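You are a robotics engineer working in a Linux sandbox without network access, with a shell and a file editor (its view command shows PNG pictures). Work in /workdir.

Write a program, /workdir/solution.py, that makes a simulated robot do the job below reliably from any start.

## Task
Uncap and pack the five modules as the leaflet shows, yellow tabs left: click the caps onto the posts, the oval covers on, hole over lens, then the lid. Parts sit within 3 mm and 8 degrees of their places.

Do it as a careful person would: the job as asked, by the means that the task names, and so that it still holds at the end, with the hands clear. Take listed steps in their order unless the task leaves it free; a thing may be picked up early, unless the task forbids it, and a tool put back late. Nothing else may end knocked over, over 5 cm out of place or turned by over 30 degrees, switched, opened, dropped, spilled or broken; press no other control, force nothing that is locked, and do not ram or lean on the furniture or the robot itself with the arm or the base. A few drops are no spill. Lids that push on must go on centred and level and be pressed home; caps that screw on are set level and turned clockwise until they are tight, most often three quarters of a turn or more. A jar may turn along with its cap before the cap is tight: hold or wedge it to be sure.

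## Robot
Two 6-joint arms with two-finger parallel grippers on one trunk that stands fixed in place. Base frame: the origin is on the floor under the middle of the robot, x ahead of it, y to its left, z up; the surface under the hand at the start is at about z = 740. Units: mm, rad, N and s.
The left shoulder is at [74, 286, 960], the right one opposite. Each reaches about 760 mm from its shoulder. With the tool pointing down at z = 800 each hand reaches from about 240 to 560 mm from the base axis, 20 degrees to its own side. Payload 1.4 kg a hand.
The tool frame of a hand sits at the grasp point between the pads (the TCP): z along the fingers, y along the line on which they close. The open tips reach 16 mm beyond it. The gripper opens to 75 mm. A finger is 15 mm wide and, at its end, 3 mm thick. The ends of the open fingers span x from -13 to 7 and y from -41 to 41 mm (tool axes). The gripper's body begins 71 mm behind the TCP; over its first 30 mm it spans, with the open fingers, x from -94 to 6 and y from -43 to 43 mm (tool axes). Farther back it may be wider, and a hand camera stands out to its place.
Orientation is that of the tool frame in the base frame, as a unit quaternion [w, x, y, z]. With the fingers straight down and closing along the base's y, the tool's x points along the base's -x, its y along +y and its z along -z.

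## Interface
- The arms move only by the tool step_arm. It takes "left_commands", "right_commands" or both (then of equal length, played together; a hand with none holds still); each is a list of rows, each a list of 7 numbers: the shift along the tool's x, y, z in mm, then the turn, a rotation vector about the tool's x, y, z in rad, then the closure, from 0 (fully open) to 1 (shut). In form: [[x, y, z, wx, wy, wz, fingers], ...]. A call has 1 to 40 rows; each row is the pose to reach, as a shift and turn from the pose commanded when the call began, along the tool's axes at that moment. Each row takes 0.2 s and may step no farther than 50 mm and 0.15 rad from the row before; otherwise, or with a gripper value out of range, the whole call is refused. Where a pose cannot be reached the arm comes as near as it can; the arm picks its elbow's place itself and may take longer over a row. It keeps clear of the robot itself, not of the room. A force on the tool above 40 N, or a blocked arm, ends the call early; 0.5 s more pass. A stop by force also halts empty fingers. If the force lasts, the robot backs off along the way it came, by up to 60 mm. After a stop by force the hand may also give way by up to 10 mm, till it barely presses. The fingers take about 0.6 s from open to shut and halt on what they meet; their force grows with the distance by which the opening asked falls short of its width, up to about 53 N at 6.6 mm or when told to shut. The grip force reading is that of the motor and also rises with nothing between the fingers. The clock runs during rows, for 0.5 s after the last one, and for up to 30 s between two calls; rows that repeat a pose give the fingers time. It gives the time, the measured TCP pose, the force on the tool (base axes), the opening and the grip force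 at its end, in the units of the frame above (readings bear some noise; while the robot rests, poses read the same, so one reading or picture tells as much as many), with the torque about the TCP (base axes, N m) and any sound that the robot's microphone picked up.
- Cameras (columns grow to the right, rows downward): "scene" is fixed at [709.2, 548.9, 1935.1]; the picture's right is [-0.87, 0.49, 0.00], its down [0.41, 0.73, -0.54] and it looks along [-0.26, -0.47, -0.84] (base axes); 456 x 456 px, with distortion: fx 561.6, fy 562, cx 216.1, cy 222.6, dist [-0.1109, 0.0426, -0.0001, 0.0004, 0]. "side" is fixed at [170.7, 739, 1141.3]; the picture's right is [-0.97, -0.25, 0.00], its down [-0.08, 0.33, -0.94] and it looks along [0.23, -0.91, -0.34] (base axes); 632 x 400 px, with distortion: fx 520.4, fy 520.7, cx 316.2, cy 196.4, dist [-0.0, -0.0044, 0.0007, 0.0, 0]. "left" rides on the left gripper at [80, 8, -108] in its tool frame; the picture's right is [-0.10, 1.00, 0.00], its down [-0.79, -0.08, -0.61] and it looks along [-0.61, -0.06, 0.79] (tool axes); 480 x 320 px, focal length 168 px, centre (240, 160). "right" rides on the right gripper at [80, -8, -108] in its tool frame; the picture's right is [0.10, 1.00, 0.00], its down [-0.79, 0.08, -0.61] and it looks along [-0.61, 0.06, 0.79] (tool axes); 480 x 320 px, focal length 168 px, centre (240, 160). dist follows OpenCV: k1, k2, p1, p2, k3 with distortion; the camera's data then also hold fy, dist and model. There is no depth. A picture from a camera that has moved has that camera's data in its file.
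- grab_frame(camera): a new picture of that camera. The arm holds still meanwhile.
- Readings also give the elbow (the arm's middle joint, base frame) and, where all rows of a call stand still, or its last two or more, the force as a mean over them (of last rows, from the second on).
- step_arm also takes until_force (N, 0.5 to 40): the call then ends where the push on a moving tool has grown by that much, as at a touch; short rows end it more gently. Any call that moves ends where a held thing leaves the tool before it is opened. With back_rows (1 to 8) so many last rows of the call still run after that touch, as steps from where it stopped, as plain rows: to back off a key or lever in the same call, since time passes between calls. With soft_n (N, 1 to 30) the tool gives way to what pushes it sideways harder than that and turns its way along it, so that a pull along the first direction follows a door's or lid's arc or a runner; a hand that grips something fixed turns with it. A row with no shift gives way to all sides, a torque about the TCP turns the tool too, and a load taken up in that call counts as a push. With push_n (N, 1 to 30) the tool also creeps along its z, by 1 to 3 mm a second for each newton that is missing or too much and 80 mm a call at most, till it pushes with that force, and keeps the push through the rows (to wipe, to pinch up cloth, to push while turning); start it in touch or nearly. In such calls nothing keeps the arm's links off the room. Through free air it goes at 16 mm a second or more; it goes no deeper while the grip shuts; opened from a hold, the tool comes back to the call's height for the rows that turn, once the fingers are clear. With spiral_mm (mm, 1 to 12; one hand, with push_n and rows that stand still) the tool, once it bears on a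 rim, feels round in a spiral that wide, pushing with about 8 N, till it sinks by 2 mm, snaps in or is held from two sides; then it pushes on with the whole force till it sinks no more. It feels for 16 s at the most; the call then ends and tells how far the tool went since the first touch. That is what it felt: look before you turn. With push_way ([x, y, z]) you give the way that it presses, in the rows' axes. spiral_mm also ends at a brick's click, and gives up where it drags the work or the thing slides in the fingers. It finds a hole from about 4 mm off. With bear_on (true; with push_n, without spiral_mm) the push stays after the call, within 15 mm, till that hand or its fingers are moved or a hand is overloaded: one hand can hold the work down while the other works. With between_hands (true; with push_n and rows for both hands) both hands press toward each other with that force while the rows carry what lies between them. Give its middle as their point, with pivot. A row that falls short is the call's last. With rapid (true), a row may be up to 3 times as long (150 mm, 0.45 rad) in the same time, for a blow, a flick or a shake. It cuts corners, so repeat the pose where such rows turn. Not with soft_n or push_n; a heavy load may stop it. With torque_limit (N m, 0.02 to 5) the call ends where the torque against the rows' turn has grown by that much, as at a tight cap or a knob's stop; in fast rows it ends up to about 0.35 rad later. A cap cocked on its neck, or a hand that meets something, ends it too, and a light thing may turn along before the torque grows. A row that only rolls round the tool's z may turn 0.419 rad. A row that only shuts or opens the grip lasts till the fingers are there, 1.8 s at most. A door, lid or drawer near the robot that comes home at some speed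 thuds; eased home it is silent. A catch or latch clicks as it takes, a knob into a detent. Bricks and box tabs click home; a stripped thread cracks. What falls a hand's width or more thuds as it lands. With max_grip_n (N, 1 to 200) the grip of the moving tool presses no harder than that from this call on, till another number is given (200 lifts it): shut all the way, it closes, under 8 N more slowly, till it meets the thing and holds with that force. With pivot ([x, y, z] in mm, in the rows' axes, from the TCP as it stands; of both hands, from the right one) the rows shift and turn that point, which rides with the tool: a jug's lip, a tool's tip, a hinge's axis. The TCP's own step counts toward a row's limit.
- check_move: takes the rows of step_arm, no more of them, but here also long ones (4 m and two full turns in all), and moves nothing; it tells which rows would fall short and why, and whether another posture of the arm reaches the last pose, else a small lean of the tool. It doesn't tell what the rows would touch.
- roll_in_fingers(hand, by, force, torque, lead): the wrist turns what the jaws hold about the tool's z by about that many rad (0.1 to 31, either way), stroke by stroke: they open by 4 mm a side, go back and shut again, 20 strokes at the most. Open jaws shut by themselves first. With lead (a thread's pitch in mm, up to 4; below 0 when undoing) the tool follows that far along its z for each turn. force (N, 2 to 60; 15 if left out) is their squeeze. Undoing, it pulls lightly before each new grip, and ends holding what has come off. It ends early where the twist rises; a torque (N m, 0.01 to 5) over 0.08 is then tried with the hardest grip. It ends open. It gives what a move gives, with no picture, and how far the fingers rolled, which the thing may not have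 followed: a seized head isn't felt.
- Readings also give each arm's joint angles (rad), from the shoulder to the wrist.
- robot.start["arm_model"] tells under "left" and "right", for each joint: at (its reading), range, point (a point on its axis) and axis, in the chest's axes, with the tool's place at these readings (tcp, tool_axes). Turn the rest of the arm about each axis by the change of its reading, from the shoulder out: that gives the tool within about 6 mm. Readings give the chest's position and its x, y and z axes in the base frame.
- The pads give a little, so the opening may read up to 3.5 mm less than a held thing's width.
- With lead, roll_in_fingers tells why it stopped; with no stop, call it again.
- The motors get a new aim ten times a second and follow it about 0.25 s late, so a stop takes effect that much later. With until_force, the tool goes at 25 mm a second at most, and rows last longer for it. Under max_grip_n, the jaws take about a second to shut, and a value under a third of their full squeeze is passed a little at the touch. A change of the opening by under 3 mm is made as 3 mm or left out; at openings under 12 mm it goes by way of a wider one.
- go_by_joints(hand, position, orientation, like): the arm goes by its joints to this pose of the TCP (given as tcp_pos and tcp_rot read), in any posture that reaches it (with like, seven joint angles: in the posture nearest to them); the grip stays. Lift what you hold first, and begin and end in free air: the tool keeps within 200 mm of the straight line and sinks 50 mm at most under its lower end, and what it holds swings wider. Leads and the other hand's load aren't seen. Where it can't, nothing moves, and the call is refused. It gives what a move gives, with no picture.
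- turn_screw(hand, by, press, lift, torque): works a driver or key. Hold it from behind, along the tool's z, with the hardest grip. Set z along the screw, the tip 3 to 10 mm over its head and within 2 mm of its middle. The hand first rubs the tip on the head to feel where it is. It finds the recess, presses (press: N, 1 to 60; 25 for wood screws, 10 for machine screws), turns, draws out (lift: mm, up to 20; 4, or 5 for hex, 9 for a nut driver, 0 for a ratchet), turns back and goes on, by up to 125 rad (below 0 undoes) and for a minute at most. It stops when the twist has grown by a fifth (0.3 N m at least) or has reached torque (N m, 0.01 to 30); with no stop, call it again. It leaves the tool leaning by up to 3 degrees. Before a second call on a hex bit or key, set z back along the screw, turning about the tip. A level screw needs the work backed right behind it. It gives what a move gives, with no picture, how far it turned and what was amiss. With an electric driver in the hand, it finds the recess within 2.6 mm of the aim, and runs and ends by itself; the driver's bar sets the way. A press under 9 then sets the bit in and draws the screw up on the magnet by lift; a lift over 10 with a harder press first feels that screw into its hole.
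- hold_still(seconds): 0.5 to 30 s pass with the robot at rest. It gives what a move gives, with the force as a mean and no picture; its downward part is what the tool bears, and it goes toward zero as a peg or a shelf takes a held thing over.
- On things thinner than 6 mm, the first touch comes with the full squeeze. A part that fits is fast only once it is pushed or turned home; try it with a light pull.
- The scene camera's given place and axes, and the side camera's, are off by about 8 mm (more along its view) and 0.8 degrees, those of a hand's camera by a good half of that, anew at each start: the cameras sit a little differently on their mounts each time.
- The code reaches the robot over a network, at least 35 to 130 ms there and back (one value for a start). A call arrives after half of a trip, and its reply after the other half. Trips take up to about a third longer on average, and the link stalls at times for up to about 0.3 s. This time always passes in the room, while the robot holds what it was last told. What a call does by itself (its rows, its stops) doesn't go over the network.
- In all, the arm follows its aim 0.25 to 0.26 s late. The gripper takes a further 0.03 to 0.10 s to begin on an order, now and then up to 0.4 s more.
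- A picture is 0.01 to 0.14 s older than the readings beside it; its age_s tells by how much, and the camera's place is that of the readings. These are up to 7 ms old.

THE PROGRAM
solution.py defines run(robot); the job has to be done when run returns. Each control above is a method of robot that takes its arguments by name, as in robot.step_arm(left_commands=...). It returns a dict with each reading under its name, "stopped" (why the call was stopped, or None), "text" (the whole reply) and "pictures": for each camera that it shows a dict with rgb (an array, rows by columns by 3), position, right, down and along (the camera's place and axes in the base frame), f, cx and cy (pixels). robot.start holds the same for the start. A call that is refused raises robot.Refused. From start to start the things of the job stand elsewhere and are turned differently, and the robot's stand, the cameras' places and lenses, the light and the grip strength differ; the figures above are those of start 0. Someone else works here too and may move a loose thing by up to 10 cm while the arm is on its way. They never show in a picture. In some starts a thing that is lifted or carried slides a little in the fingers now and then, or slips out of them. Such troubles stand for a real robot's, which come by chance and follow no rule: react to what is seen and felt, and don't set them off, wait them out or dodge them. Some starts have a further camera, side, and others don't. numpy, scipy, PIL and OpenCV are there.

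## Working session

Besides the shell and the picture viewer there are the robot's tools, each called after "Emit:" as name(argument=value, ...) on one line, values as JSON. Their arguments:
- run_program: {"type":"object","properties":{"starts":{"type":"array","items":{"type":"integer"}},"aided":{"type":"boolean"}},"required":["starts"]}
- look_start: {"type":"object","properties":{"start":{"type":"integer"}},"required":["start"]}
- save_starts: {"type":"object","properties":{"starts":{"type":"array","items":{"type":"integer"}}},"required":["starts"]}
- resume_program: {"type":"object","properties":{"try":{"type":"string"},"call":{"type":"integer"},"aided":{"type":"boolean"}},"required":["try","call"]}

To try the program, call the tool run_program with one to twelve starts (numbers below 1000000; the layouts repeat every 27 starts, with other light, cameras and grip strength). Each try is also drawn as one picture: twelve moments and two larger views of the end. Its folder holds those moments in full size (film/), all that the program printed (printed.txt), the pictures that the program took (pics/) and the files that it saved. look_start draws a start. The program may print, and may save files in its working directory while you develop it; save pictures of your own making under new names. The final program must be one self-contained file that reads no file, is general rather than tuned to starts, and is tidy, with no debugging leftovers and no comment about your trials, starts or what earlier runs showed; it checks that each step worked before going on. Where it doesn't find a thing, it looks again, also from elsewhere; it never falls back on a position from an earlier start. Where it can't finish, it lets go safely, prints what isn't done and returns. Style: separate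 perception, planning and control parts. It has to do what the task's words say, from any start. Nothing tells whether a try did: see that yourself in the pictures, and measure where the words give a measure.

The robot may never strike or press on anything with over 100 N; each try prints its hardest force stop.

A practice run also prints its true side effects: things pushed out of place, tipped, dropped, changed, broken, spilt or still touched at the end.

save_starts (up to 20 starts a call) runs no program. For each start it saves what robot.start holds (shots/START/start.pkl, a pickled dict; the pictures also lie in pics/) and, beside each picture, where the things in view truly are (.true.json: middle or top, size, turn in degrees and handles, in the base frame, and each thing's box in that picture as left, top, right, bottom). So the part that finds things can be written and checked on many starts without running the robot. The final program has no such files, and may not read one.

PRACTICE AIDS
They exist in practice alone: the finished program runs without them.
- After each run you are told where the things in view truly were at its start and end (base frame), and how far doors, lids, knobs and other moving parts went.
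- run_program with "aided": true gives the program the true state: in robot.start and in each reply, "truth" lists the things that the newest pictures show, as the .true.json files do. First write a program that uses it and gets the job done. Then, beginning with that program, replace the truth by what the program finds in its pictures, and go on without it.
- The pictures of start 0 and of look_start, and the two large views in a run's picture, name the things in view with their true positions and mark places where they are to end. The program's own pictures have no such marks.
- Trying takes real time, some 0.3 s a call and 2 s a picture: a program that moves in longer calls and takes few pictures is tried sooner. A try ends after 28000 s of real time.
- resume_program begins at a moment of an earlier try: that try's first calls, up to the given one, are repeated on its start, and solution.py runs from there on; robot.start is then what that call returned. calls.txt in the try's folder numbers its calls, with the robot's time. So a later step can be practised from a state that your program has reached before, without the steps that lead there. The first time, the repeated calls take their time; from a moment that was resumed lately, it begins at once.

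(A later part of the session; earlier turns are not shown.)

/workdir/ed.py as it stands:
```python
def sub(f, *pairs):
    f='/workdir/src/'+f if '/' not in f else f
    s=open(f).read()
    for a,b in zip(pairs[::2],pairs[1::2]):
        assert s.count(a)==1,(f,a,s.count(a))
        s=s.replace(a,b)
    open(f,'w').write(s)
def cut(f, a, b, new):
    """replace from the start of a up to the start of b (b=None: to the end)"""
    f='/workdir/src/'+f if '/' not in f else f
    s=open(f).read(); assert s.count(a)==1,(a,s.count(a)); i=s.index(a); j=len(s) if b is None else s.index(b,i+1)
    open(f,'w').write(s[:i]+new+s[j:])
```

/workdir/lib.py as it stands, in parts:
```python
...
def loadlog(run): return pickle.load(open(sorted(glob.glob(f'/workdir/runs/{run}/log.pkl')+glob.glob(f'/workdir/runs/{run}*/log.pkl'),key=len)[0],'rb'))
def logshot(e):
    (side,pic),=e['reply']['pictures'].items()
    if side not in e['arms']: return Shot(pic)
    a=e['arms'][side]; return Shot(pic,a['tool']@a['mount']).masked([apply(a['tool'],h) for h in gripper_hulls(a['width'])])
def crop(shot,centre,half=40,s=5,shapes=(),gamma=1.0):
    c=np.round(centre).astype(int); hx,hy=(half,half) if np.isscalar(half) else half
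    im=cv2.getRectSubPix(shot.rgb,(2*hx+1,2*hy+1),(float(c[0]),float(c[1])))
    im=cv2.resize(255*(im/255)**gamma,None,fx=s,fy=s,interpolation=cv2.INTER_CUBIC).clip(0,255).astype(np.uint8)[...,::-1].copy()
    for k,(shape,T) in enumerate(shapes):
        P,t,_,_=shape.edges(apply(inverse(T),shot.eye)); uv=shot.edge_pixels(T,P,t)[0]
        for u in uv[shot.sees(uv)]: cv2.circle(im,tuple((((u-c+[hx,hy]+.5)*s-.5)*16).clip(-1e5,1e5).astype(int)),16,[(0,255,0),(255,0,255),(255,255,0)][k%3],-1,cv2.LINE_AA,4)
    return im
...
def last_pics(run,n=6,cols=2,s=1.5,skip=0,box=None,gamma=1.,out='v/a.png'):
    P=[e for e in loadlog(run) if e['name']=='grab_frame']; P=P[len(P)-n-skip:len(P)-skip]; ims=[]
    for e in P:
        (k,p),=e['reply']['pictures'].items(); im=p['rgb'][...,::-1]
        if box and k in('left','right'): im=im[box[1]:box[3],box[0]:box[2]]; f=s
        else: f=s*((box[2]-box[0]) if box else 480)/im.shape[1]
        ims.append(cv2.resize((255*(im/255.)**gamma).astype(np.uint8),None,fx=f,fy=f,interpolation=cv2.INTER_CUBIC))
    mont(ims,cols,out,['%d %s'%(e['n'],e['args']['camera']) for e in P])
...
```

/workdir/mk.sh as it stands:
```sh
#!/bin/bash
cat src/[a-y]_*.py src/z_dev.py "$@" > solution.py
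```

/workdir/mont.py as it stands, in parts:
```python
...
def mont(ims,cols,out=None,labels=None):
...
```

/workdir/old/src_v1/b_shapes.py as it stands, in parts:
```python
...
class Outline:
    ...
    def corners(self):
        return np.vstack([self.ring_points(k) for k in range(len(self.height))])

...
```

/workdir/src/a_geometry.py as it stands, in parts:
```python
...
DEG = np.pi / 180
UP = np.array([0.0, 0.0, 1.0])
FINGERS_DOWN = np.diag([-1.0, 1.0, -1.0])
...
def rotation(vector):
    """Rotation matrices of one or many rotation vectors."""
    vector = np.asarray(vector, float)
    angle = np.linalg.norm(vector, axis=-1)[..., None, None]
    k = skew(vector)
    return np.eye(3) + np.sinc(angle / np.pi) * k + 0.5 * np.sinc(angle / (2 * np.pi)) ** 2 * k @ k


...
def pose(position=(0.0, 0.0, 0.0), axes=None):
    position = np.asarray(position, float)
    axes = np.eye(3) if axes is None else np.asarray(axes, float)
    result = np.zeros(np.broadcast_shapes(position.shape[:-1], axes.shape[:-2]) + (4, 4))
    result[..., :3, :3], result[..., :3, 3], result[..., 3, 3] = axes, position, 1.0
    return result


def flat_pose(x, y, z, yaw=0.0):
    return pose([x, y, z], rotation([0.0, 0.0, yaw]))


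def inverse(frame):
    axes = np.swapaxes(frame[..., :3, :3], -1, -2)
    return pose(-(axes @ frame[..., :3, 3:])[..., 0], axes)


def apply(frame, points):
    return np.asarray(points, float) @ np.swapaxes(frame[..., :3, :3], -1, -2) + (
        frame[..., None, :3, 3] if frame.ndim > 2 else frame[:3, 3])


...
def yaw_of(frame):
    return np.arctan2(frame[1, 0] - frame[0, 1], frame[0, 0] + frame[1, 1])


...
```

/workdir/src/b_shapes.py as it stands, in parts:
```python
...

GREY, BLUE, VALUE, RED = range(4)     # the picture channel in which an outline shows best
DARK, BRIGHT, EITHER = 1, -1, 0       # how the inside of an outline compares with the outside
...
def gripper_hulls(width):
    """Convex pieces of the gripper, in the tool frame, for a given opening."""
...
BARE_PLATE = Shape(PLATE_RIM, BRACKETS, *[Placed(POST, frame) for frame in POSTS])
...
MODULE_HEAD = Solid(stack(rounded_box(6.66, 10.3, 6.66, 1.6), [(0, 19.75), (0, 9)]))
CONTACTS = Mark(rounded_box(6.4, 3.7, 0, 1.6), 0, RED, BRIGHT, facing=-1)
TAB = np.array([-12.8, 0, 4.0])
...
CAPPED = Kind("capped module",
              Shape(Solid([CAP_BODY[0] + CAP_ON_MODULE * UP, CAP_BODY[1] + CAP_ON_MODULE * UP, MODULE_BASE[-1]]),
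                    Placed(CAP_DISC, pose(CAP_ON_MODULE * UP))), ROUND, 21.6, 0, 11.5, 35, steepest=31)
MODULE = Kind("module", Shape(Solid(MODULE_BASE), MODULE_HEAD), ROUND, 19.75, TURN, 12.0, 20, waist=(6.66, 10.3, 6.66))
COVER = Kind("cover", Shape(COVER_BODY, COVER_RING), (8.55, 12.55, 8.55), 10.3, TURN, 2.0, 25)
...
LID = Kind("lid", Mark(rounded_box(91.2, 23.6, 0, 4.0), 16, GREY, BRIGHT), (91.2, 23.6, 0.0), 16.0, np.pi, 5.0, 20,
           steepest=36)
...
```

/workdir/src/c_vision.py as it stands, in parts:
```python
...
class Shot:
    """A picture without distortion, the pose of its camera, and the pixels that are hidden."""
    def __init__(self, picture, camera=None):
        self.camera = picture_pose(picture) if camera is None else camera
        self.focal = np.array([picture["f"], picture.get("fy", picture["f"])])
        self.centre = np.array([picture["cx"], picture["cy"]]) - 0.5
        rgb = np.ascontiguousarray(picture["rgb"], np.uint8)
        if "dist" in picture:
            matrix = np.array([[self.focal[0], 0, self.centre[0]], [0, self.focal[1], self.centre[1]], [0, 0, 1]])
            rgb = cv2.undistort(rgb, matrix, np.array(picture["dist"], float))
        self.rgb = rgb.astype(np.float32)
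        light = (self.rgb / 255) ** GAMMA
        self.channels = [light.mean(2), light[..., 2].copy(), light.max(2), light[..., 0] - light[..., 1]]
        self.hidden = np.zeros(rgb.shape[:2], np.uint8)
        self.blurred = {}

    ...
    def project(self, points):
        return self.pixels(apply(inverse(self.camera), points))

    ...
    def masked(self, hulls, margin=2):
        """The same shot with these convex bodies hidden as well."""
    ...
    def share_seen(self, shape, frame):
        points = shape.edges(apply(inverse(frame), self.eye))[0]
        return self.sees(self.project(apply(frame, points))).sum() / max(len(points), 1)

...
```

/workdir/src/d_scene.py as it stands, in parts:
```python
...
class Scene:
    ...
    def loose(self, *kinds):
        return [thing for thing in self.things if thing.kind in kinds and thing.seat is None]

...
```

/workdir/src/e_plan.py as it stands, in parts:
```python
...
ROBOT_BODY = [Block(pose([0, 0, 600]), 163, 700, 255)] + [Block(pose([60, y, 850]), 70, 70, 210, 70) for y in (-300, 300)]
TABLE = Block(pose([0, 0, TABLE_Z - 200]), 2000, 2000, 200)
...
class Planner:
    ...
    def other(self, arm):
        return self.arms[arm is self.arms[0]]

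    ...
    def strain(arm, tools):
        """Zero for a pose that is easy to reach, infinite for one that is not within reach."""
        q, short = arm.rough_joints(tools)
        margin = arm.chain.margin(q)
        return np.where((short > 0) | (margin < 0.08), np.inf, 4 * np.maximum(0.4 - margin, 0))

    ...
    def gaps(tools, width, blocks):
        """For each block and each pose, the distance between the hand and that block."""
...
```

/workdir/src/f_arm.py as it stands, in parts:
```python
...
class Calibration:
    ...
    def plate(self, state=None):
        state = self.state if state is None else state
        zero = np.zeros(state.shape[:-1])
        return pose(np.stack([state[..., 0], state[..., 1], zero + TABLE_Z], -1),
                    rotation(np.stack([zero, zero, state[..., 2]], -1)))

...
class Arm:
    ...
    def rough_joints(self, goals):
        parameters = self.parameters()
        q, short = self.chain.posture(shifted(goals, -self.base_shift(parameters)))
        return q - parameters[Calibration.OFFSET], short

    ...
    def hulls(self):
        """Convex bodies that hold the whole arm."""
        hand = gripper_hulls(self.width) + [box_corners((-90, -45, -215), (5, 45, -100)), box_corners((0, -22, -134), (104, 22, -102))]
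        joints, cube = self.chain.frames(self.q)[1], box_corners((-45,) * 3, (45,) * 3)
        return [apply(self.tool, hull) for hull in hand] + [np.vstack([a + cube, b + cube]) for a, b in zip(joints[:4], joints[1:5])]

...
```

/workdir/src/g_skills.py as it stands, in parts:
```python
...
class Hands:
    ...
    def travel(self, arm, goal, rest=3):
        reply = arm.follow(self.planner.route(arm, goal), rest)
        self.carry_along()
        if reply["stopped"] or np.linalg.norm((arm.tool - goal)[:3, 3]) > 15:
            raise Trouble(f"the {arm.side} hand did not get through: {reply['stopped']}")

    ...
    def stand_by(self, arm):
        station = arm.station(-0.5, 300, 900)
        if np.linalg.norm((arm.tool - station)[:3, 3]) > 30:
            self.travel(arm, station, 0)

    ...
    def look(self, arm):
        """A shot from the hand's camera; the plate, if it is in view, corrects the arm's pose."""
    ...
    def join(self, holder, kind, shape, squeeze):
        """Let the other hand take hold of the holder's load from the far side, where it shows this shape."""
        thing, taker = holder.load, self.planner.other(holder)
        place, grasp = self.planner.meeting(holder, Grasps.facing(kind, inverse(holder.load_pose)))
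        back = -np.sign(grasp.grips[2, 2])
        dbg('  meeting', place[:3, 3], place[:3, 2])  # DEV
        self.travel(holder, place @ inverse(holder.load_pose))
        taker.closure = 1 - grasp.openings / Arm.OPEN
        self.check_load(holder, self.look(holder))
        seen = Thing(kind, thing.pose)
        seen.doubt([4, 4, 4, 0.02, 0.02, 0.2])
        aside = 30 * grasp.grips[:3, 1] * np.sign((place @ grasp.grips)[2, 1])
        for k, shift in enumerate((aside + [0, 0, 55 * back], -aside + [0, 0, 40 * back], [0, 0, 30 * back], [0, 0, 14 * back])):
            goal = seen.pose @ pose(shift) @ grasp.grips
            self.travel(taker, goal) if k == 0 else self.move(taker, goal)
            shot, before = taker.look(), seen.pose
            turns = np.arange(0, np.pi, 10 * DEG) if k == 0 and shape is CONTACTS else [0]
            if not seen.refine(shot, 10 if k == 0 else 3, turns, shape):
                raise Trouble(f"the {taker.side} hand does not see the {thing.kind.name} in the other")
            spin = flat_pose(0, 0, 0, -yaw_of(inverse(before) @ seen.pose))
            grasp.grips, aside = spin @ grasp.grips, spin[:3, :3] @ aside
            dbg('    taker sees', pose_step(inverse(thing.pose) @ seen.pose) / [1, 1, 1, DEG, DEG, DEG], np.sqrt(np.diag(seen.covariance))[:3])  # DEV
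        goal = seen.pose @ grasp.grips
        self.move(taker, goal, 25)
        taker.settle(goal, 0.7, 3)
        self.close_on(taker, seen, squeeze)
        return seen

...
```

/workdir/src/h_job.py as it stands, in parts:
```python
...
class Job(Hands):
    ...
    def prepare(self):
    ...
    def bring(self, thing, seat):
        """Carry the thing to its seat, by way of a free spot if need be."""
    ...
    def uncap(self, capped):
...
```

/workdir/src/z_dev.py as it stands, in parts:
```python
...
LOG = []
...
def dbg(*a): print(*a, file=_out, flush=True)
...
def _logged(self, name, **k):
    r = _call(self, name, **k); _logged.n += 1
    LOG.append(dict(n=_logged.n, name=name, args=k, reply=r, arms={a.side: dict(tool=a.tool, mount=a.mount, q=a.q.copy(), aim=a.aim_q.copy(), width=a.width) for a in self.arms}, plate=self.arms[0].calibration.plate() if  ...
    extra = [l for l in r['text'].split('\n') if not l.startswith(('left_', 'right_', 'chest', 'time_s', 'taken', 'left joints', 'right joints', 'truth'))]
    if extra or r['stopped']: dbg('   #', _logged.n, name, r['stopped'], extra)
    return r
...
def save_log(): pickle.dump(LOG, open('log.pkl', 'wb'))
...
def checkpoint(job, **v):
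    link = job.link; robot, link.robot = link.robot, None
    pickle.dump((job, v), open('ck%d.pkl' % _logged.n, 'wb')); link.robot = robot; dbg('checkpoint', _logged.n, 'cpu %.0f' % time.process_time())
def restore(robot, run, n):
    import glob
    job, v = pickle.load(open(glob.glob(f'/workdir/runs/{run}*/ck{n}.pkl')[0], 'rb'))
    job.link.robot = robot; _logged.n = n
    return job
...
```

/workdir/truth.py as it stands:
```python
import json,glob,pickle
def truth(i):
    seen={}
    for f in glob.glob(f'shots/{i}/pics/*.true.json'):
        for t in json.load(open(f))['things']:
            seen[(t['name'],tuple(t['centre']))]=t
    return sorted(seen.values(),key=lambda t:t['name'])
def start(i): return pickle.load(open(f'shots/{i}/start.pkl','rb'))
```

View /workdir/v/a.png

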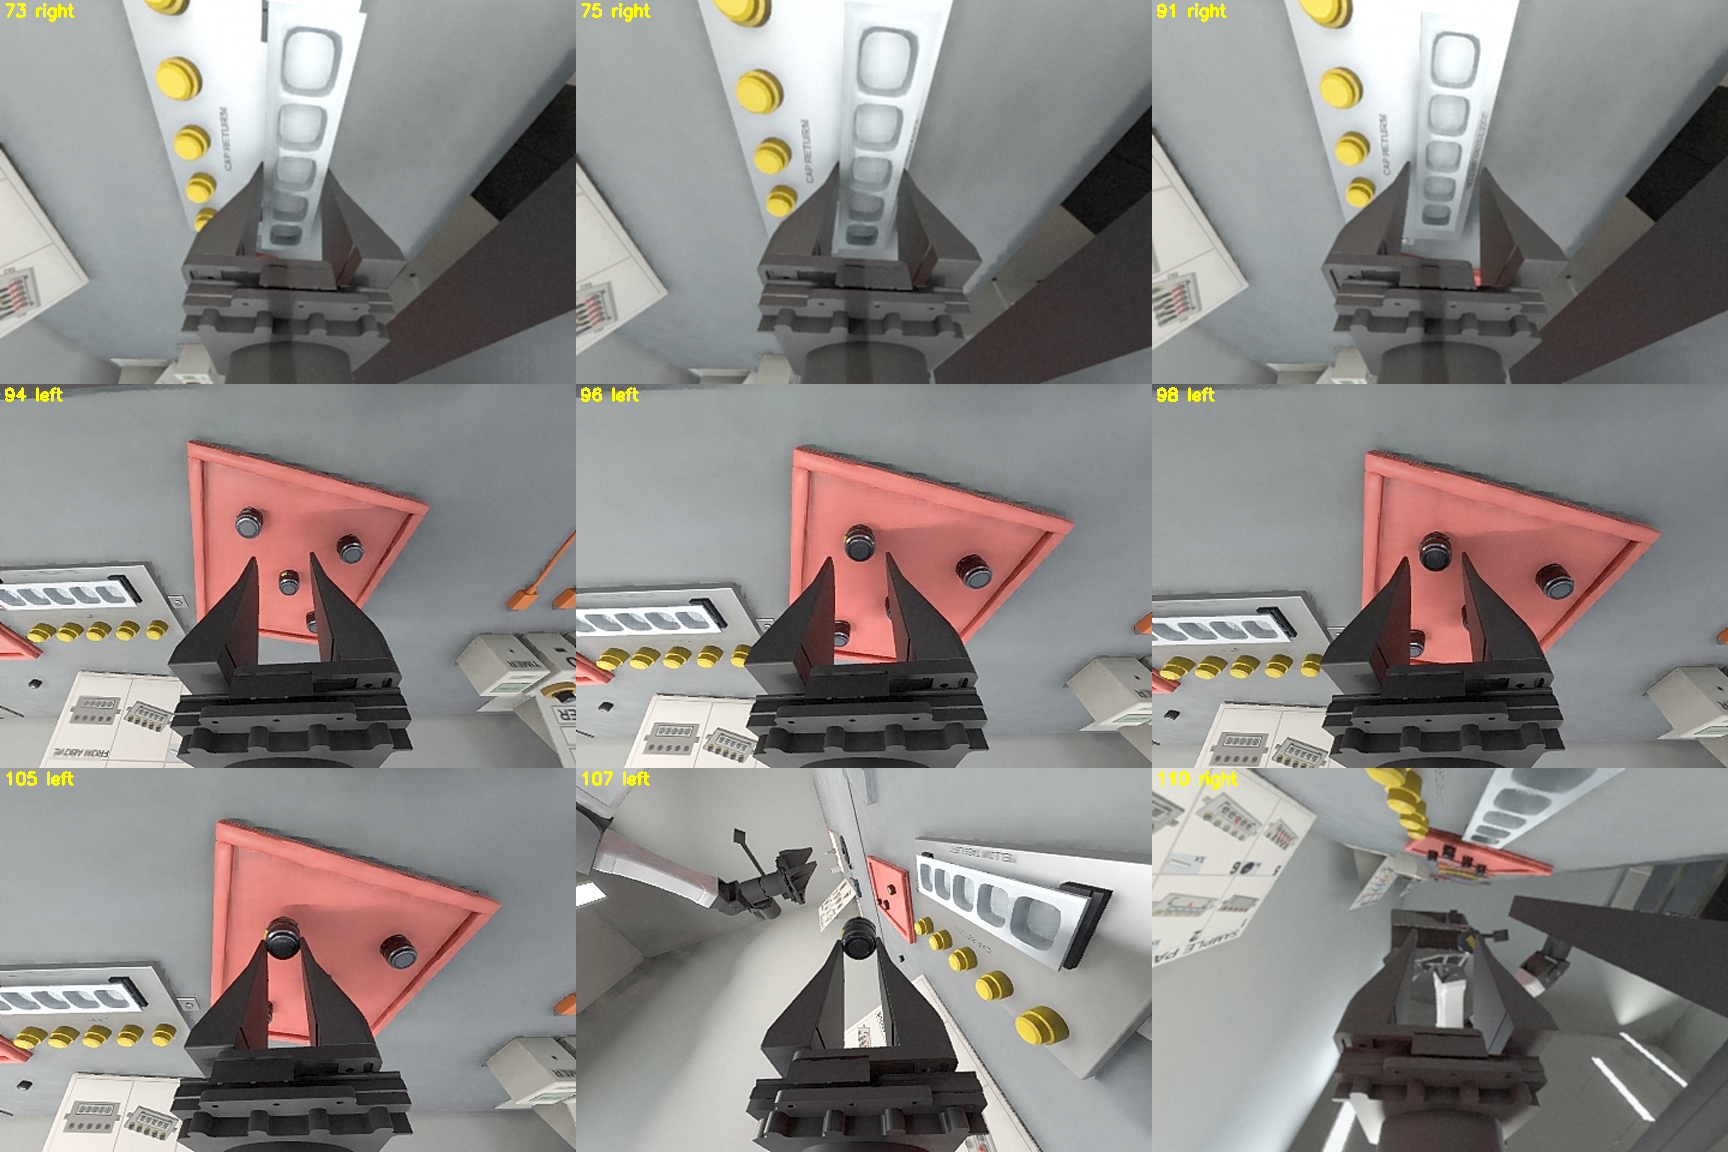

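```bash
cd /workdir && python -c "
from lib import *
Lg=loadlog('020'); e=Lg[-1]; sh=logshot(e)
ims=[crop(sh,np.array([262,145]),30,10,gamma=.6)]
for r in ('012','013','015'):
    for e in loadlog(r):
        if e['name']=='grab_frame' and e['args']['camera']=='right' and abs(e['arms']['right']['tool'][2,2])<.7 and len(ims)<9:
            ims.append(crop(logshot(e),np.array([243,140]),30,10,gamma=.6))
mont(ims[:9],3,'v/a.png')"
```

```text
(no output)
```

View /workdir/v/a.png

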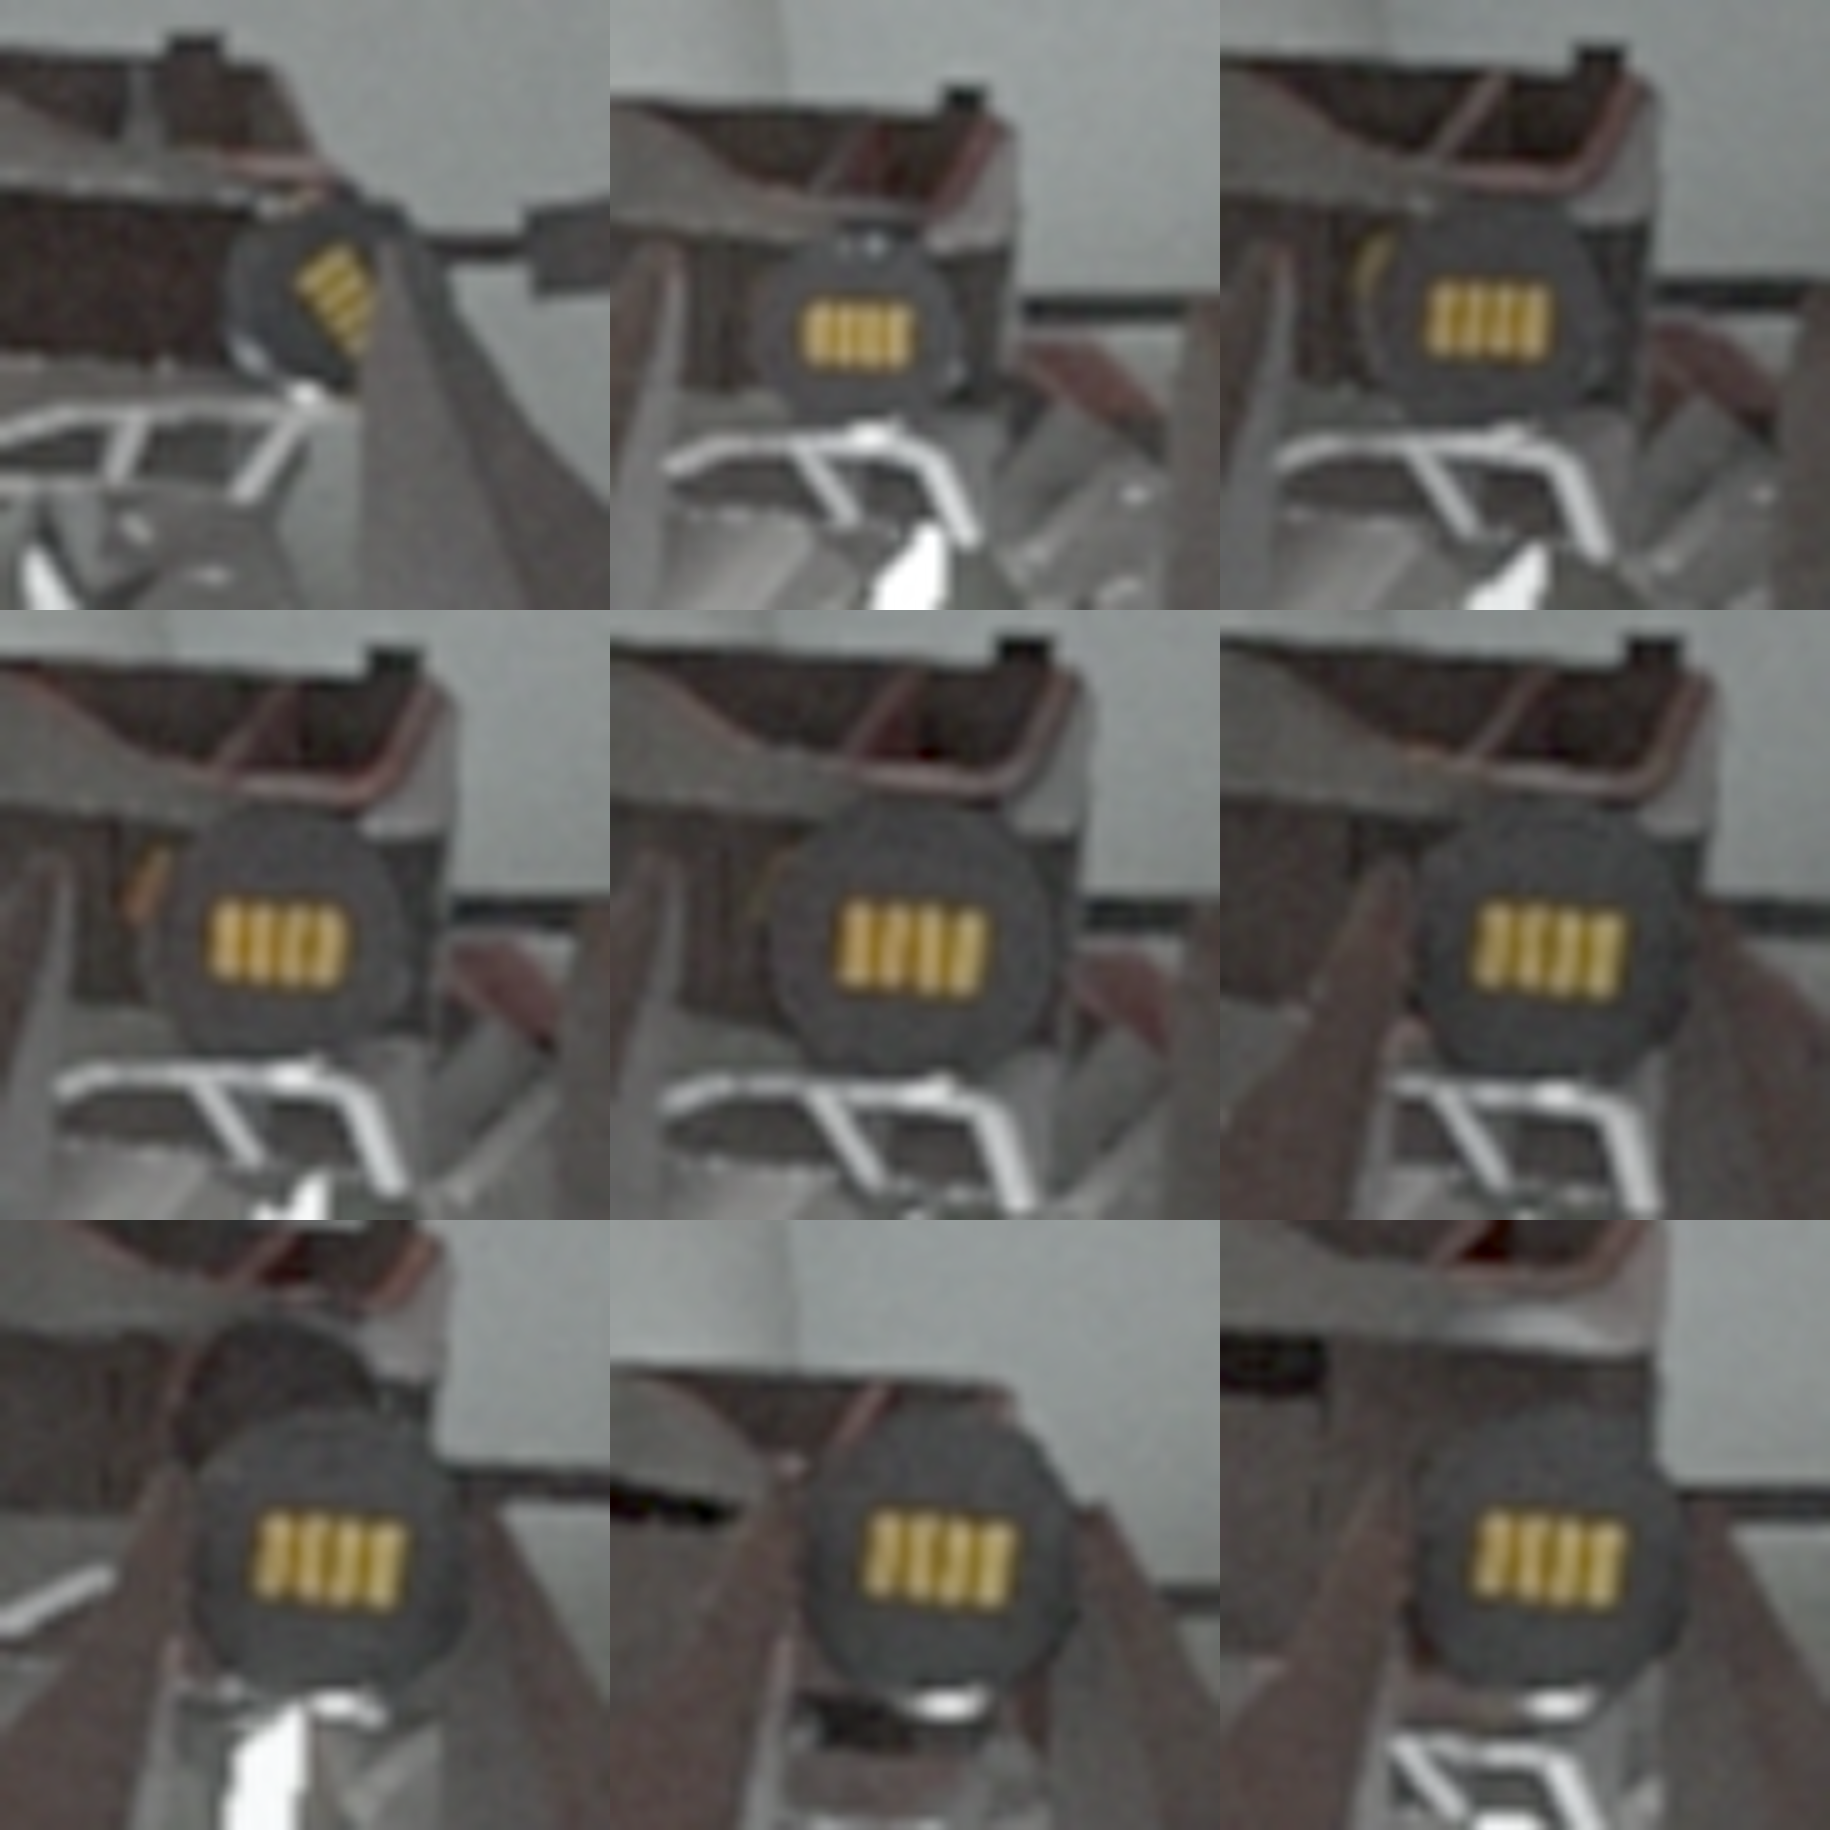

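```bash
cd /workdir && python - <<'EOF'
from ed import *
sub('b_shapes.py','GREY, BLUE, VALUE, RED = range(4)     #','GREY, BLUE, VALUE, RED, GOLD = range(5)       #','1.6), 0, RED, BRIGHT, facing=-1)','1.6), 0, GOLD, BRIGHT, facing=-1)')
sub('c_vision.py','light[..., 0] - light[..., 1]]','light[..., 0] - light[..., 1],\n                         light[..., 1] - light[..., 2] + 0.005]')
sub('g_skills.py','''        aside = 30 * grasp.grips[:3, 1] * np.sign((place @ grasp.grips)[2, 1])
        for k, shift in enumerate((aside + [0, 0, 55 * back], -aside + [0, 0, 40 * back], [0, 0, 30 * back], [0, 0, 14 * back])):
            goal = seen.pose @ pose(shift) @ grasp.grips
''','''        for k, (aside, behind) in enumerate(((-40, 55), (22, 36), (0, 16))):
            goal = seen.pose @ pose(aside * grasp.grips[:3, 0] * [1, 1, 0] + behind * back * UP) @ grasp.grips
''','''            spin = flat_pose(0, 0, 0, -yaw_of(inverse(before) @ seen.pose))
            grasp.grips, aside = spin @ grasp.grips, spin[:3, :3] @ aside
''','''            grasp.grips = flat_pose(0, 0, 0, -yaw_of(inverse(before) @ seen.pose)) @ grasp.grips
''')
EOF
cat > e13.py <<'EOF'
import traceback
def run(robot):
    job = restore(robot, '020', 91); sc = job.scene
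    try:
        job.uncap(sc.loose(CAPPED)[0]); checkpoint(job)
        while sc.loose(MODULE): job.bring(sc.loose(MODULE)[0], 2)
        checkpoint(job)
        c = sc.loose(COVER)[2]
        while c.seat is None: job.bring(c, 2)
        checkpoint(job)
        while sc.loose(LID): job.bring(sc.loose(LID)[0], 0)
        checkpoint(job)
    except Exception:
        dbg(traceback.format_exc())
    finally:
        save_log()
EOF
./mk.sh e13.py
```

```text
(no output)
```

Emit:
resume_program(try="020_start24", call=91, aided=true)

```text
start 24: the program ran to its end; ended at 244 s after 23 calls; force stops 0; side effects: strip cap is still touched; picture: runs/021_start24/film.png
truly, at the start (base frame, mm): blister strip middle [310.0, -299.0, 746.0], turned -86.0 degrees; sample module middle [412.0, 304.0, 758.0], turned -71.0 degrees; sample module middle [379.0, 205.0, 758.0], turned -166.0 degrees; sample module middle [338.0, 271.0, 758.0], turned 4.0 degrees; sample module middle [295.0, 338.0, 758.0], turned -126.0 degrees; sample module middle [261.0, 236.0, 758.0], turned 54.0 degrees; round transport cap middle [412.0, 304.0, 765.0], turned -71.0 degrees; oval face cover middle [406.0, -262.0, 753.0], turned 169.0 degrees; round transport cap middle [379.0, 205.0, 765.0], turned -166.0 degrees; oval face cover middle [461.0, -327.0, 753.0], turned 99.0 degrees; round transport cap middle [338.0, 271.0, 765.0], turned 4.0 degrees; oval face cover middle [616.0, -304.0, 745.0], turned 54.0 degrees; round transport cap middle [295.0, 338.0, 765.0], turned -126.0 degrees; oval face cover middle [477.0, -455.0, 745.0], turned 40.0 degrees; round transport cap middle [261.0, 236.0, 765.0], turned 54.0 degrees; oval face cover middle [475.0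, -400.0, 753.0], turned 17.0 degrees
truly, at the end (base frame, mm): blister strip middle [345.0, -21.0, 756.0], turned -90.0 degrees; sample module middle [412.0, 304.0, 758.0], turned -71.0 degrees; sample module middle [379.0, 205.0, 758.0], turned -166.0 degrees; sample module middle [338.0, 271.0, 758.0], turned 4.0 degrees; sample module middle [295.0, 338.0, 758.0], turned -126.0 degrees; sample module middle [378.0, 6.0, 862.0], turned 13.0 degrees; round transport cap middle [412.0, 304.0, 765.0], turned -71.0 degrees; oval face cover middle [406.0, -262.0, 753.0], turned 169.0 degrees; round transport cap middle [379.0, 205.0, 765.0], turned -166.0 degrees; oval face cover middle [461.0, -327.0, 753.0], turned 99.0 degrees; round transport cap middle [338.0, 271.0, 765.0], turned 4.0 degrees; oval face cover middle [616.0, -304.0, 745.0], turned 54.0 degrees; round transport cap middle [295.0, 338.0, 765.0], turned -126.0 degrees; oval face cover middle [477.0, -455.0, 745.0], turned 40.0 degrees; round transport cap middle [377.0, 13.0, 864.0], turned 13.0 degrees; oval face cover middle [475.0, -400.0, 753.0], turned 17.0 degrees
```

```bash
cd /workdir && cat runs/021_start24/dev.txt | cut -c1-220
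```

```text
  plan left cost 0.0 final False lean 0 open 36.8 None
    94 sight capped module [259.5 236.4 747.6] yaw 2 err [-1.5  0.5 -0.4] yaw 0.0 
    96 sight capped module [259.7 236.  748.3] yaw 2 err [-1.3 -0.   0.3] yaw 0.0 
    98 sight capped module [259.3 236.  748.8] yaw 2 err [-1.7  0.   0.8] yaw 0.0 
    settled 1.5
    closed 23.6 expected 24.8
    in hand [ 0.38  0.2  -0.12] [-0.19 -1.51  0.  ]
    105 held capped module [259.4 235.7 771.5] yaw 2 err [-2.   0.7  0.5] yaw 0.0 
  meeting [380.   0. 860.] [-0.17  0.96  0.22]
    plate 262 0.80 d 8.5 [ 2.52 -1.18  0.98]
    in hand [-0.05 -0.02 -0.13] [-0.   -0.69  0.  ]
    108 held capped module [381.3  -0.3 860.2] yaw -19 err [2.5 2.3 0.5] yaw -0.0 
    taker sees [-1.09  0.37  3.29  0.13 -0.04 41.31] [0.4  0.66 3.75]
Traceback (most recent call last):
  File "solution.py", line 1975, in run
    job.uncap(sc.loose(CAPPED)[0]); checkpoint(job)
    ~~~~~~~~~^^^^^^^^^^^^^^^^^^^^^
  File "solution.py", line 1893, in uncap
    module = self.join(holder, MODULE, CONTACTS, 40)
  File "solution.py", line 1781, in join
    raise Trouble(f"the {taker.side} hand does not see the {thing.kind.name} in the other")
sol.Trouble: the right hand does not see the capped module in the other
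```

```bash
cd /workdir && python -c "
from lib import *
last_pics('021',2,2,2,gamma=.7)
for e in loadlog('021')[-6:]: print(e['n'],e['name'],e['arms']['right']['tool'][:3].round(2).tolist(), (e['arms']['right']['q']/DEG).round(), e['arms']['right']['width'])"
```

```text
109 step_arm [[-0.77, -0.46, 0.43, 433.27], [-0.29, 0.86, 0.41, -296.66], [-0.56, 0.19, -0.8, 842.68]] [-11.  14. 124.  13.  58. -27.] 43.6
110 step_arm [[0.16, -0.96, 0.25, 411.59], [-0.42, 0.16, 0.89, -118.11], [-0.89, -0.24, -0.38, 861.76]] [  9.  13. 142. -26.  29. -53.] 43.6
111 step_arm [[0.46, -0.89, 0.07, 375.31], [-0.24, -0.05, 0.97, -71.8], [-0.85, -0.46, -0.24, 881.74]] [ 15.  12. 148. -38.  20. -61.] 43.6
112 grab_frame [[0.46, -0.88, 0.07, 375.27], [-0.24, -0.05, 0.97, -71.8], [-0.85, -0.46, -0.24, 881.76]] [ 15.  12. 148. -38.  20. -61.] 43.6
113 step_arm [[0.46, -0.89, 0.07, 391.82], [-0.25, -0.05, 0.97, -35.83], [-0.86, -0.46, -0.24, 837.62]] [ 21.  29. 144. -57.  25. -53.] 43.6
114 grab_frame [[0.46, -0.89, 0.07, 391.82], [-0.25, -0.05, 0.97, -35.83], [-0.86, -0.46, -0.24, 837.62]] [ 21.  29. 144. -57.  25. -53.] 43.6
```

View /workdir/v/a.png

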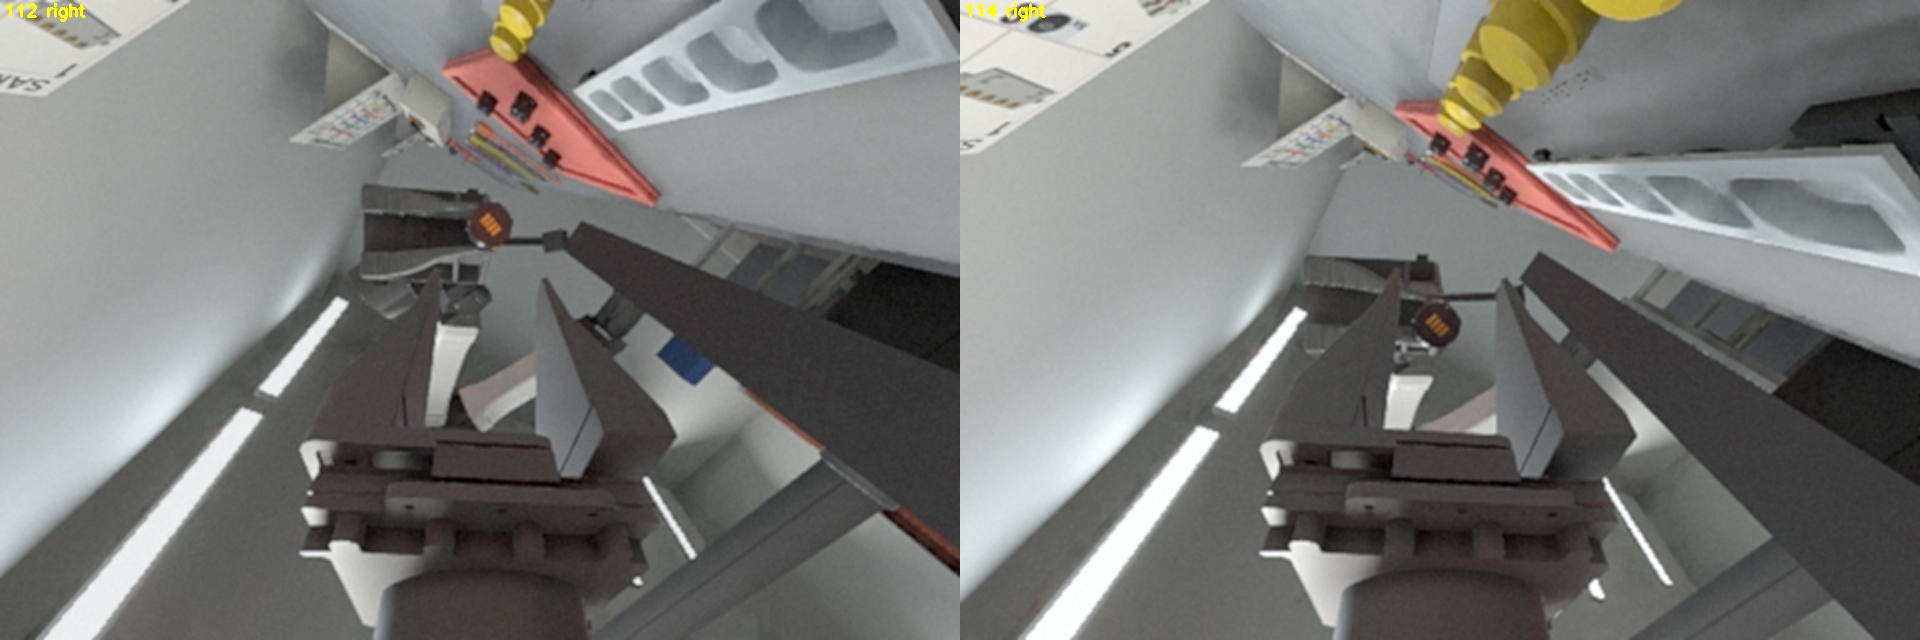

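```bash
cd /workdir && cat >> src/z_dev.py <<'EOF'
FITS = []
_fit = fit_shape
def fit_shape(shot, shape, start, spread, expected=None, *a, **k):
    f = _fit(shot, shape, start, spread, expected, *a, **k)
    if _sys._getframe(1).f_code.co_name not in ('identify', 'find_mount'):
        FITS.append(dict(n=_logged.n, camera=shot.camera, hidden=np.packbits(shot.hidden), shape=shape, start=start, spread=spread, expected=expected, pose=f.pose, share=f.share, matched=f.matched, by=_sys._getframe(1).f_code.co_name))
    return f
def save_log():
    pickle.dump(LOG, open('log.pkl', 'wb')); pickle.dump(FITS, open('fits.pkl', 'wb'))
EOF
cat >> lib.py <<'EOF'
import sys as _s, types as _t
_m=_t.ModuleType('sol'); _s.modules['sol']=_m
def _kind(name): return next(v for v in globals().values() if isinstance(v, Kind) and v.name == name)
for _k,_v in list(globals().items()):
    if isinstance(_v,type) or _k=='_kind': setattr(_m,_k,_v)
def loadfits(run):
    Lg={e['n']:e for e in loadlog(run)}; F=pickle.load(open(sorted(glob.glob(f'/workdir/runs/{run}/fits.pkl')+glob.glob(f'/workdir/runs/{run}*/fits.pkl'),key=len)[0],'rb'))
    class D(dict):
        def shot(s):
            e=Lg[s['n']]; (k,p),=e['reply']['pictures'].items(); sh=Shot(p,s['camera']); sh.hidden=np.unpackbits(s['hidden'])[:sh.hidden.size].reshape(sh.hidden.shape); return sh
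        def truth(s): return Lg[s['n']]['reply'].get('truth',[])
    return [D(f) for f in F if f['n'] in Lg and Lg[f['n']]['name']=='grab_frame']
def show_fits(F,half=30,s=5,cols=6,gamma=.6,start=False):
    ims=[]
    for f in F:
        sh=f.shot(); ims.append(crop(sh,sh.project(apply(f['pose'],f['shape'].corners.mean(0))),half,s,[(f['shape'],f['pose'])]+([(f['shape'],f['start'])] if start else []),gamma))
    mont(ims,cols,'v/a.png',['%d %.2f %d'%(f['n'],f['share'],f['matched']) for f in F])
EOF
./mk.sh e13.py
```

```text
(no output)
```

Emit:
resume_program(try="020_start24", call=91, aided=true)

```text
start 24: the program ran to its end; ended at 245 s after 23 calls; force stops 0; side effects: strip cap is still touched; picture: runs/022_start24/film.png
truly, at the start (base frame, mm): blister strip middle [310.0, -299.0, 746.0], turned -86.0 degrees; sample module middle [412.0, 304.0, 758.0], turned -71.0 degrees; sample module middle [379.0, 205.0, 758.0], turned -166.0 degrees; sample module middle [338.0, 271.0, 758.0], turned 4.0 degrees; sample module middle [295.0, 338.0, 758.0], turned -126.0 degrees; sample module middle [261.0, 236.0, 758.0], turned 54.0 degrees; round transport cap middle [412.0, 304.0, 765.0], turned -71.0 degrees; oval face cover middle [406.0, -262.0, 753.0], turned 169.0 degrees; round transport cap middle [379.0, 205.0, 765.0], turned -166.0 degrees; oval face cover middle [461.0, -327.0, 753.0], turned 99.0 degrees; round transport cap middle [338.0, 271.0, 765.0], turned 4.0 degrees; oval face cover middle [616.0, -304.0, 745.0], turned 54.0 degrees; round transport cap middle [295.0, 338.0, 765.0], turned -126.0 degrees; oval face cover middle [477.0, -455.0, 745.0], turned 40.0 degrees; round transport cap middle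 [261.0, 236.0, 765.0], turned 54.0 degrees; oval face cover middle [475.0, -400.0, 753.0], turned 17.0 degrees
truly, at the end (base frame, mm): blister strip middle [345.0, -21.0, 756.0], turned -90.0 degrees; sample module middle [412.0, 304.0, 758.0], turned -71.0 degrees; sample module middle [379.0, 205.0, 758.0], turned -166.0 degrees; sample module middle [338.0, 271.0, 758.0], turned 4.0 degrees; sample module middle [295.0, 338.0, 758.0], turned -126.0 degrees; sample module middle [379.0, 5.0, 861.0], turned 14.0 degrees; round transport cap middle [412.0, 304.0, 765.0], turned -71.0 degrees; oval face cover middle [406.0, -262.0, 753.0], turned 169.0 degrees; round transport cap middle [379.0, 205.0, 765.0], turned -166.0 degrees; oval face cover middle [461.0, -327.0, 753.0], turned 99.0 degrees; round transport cap middle [338.0, 271.0, 765.0], turned 4.0 degrees; oval face cover middle [616.0, -304.0, 745.0], turned 54.0 degrees; round transport cap middle [295.0, 338.0, 765.0], turned -126.0 degrees; oval face cover middle [477.0, -455.0, 745.0], turned 40.0 degrees; round transport cap middle [378.0, 12.0, 863.0], turned 14.0 degrees; oval face cover middle [475.0, -400.0, 753.0], turned 17.0 degrees
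```

```bash
cd /workdir && cat runs/022_start24/dev.txt | cut -c1-220; python -c "
from lib import *
F=[f for f in loadfits('022') if f['by']=='refine']; show_fits(F[-8:],22,9,4,start=True)"
```

```text
  plan left cost 0.0 final False lean 0 open 36.8 None
    94 sight capped module [259.1 236.3 748.4] yaw 2 err [-1.9  0.3  0.4] yaw 0.0 
    96 sight capped module [259.2 236.  748.9] yaw 2 err [-1.9  0.1  0.9] yaw -0.0 
    98 sight capped module [259.1 236.1 749.3] yaw 2 err [-2.   0.1  1.3] yaw -0.0 
    settled 1.8
    closed 24.0 expected 24.8
    in hand [-0.12  0.33 -0.2 ] [-0.27 -1.22  0.  ]
    105 held capped module [259.2 236.4 772.5] yaw 2 err [-2.1  0.5  1.5] yaw 0.0 
  meeting [380.   0. 860.] [-0.17  0.96  0.22]
    plate 269 0.82 d 8.9 [ 2.69 -1.16  1.04]
    in hand [-0.18  0.05  0.19] [-0.19  0.    0.  ]
    108 held capped module [382.1  -0.9 859.1] yaw -19 err [2.5 2.7 0.4] yaw -0.0 
    taker sees [-1.3   0.7   3.42  0.15 -0.02 48.59] [0.42 0.63 3.74]
Traceback (most recent call last):
  File "solution.py", line 1984, in run
    job.uncap(sc.loose(CAPPED)[0]); checkpoint(job)
    ~~~~~~~~~^^^^^^^^^^^^^^^^^^^^^
  File "solution.py", line 1893, in uncap
    module = self.join(holder, MODULE, CONTACTS, 40)
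  File "solution.py", line 1781, in join
    raise Trouble(f"the {taker.side} hand does not see the {thing.kind.name} in the other")
sol.Trouble: the right hand does not see the capped module in the other
```

View /workdir/v/a.png

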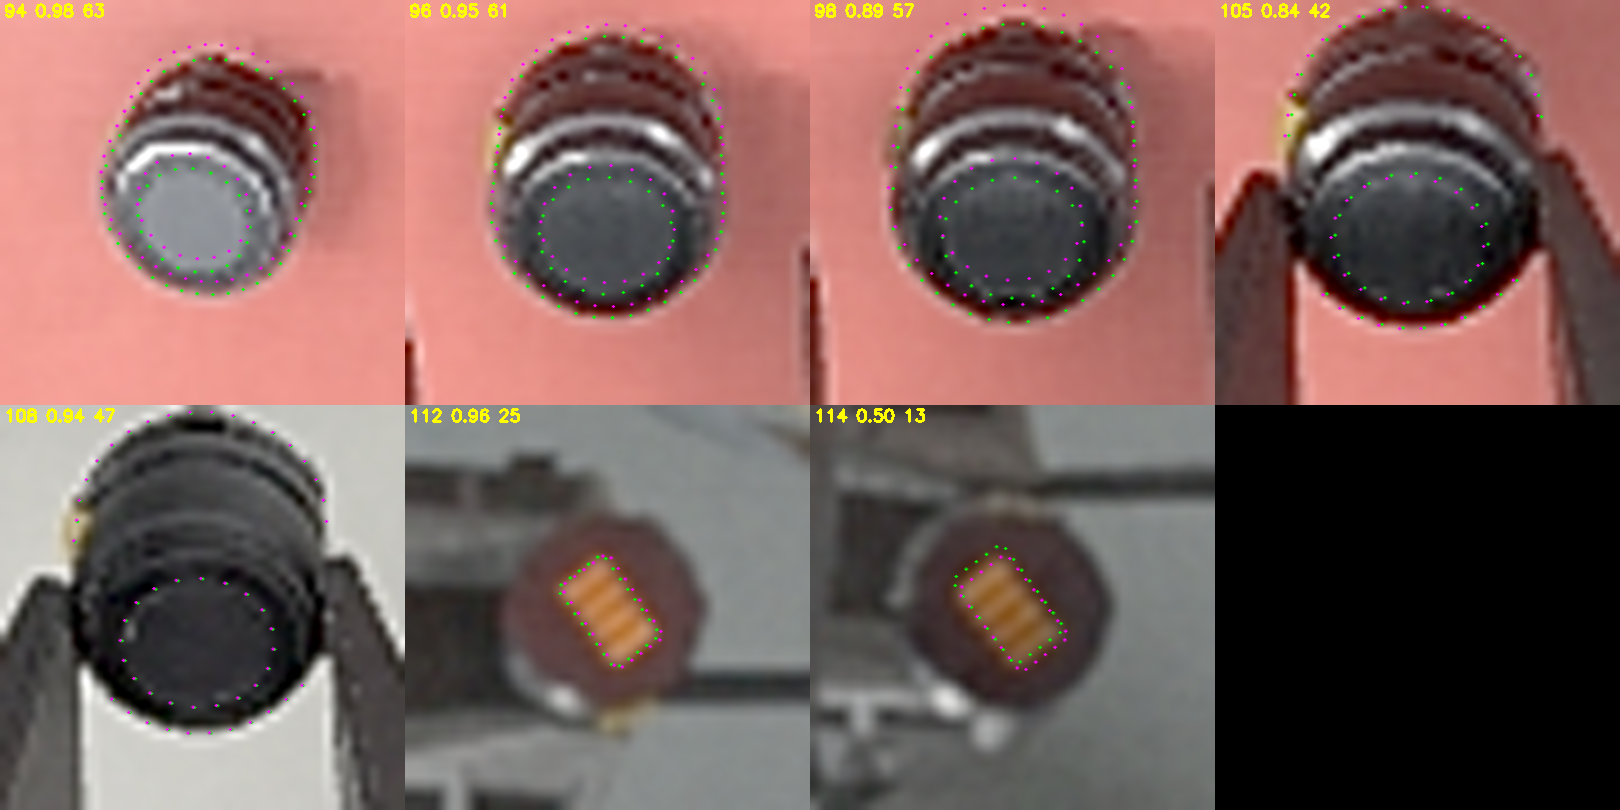

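```bash
cd /workdir && cat > e14.py <<'EOF'
import traceback
def run(robot):
    job = Job(robot); sc = job.scene; rng = np.random.default_rng(1)
    try:
        job.prepare()
        for arm in (job.left, job.right):
            job.stand_by(job.planner.other(arm)); m = arm.chain.mirror
            blocks = sc.blocks() + ROBOT_BODY + [TABLE]
            picks = []
            while len(picks) < 26:
                pitch = rng.uniform(50, 100) if len(picks) < 18 else rng.uniform(0, 50)
                axes = rotation([0, 0, (-m * rng.uniform(20, 110) if len(picks) < 18 else rng.uniform(-120, 120)) * DEG]) @ rotation([0, -pitch * DEG, 0]) @ FINGERS_DOWN @ rotation([0, 0, rng.uniform(-np.pi, np.pi)])
                tool = pose([rng.uniform(320, 430), sc.plate[1, 3] + m * rng.uniform(-20, 120), rng.uniform(850, 920)], axes)
                if job.planner.strain(arm, tool[None])[0] > 1.2 or job.planner.gaps(tool[None], 75., blocks).min() < 30: continue
                sh = Shot(robot.start['pictures'][arm.side], tool @ arm.mount).masked([apply(tool, h) for h in gripper_hulls(75.)])
                if sh.share_seen(BARE_PLATE, sc.plate) > 0.7: picks.append(tool)
            q = arm.q
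            while picks:
                Q = arm.rough_joints(np.array(picks))[0]; k = np.abs(Q - q).max(1).argmin(); q = Q[k]
                try: job.travel(arm, picks.pop(k))
                except Trouble as t: dbg(t); break
                shot = arm.look().masked(job.planner.other(arm).hulls())
                f = fit_shape(shot, BARE_PLATE, sc.plate, [8, 8, 8, .04, .04, .04], reaches=(8, 5, 3, 2, 1.5))
                dbg(arm.side, (arm.q / DEG).round(), f.matched, '%.2f' % f.share, (inverse(arm.tool) @ sc.plate @ inverse(f.pose) @ arm.tool)[:3, 3])
    except Exception:
        dbg(traceback.format_exc())
    finally:
        save_log()
EOF
./mk.sh e14.py
```

```text
(no output)
```

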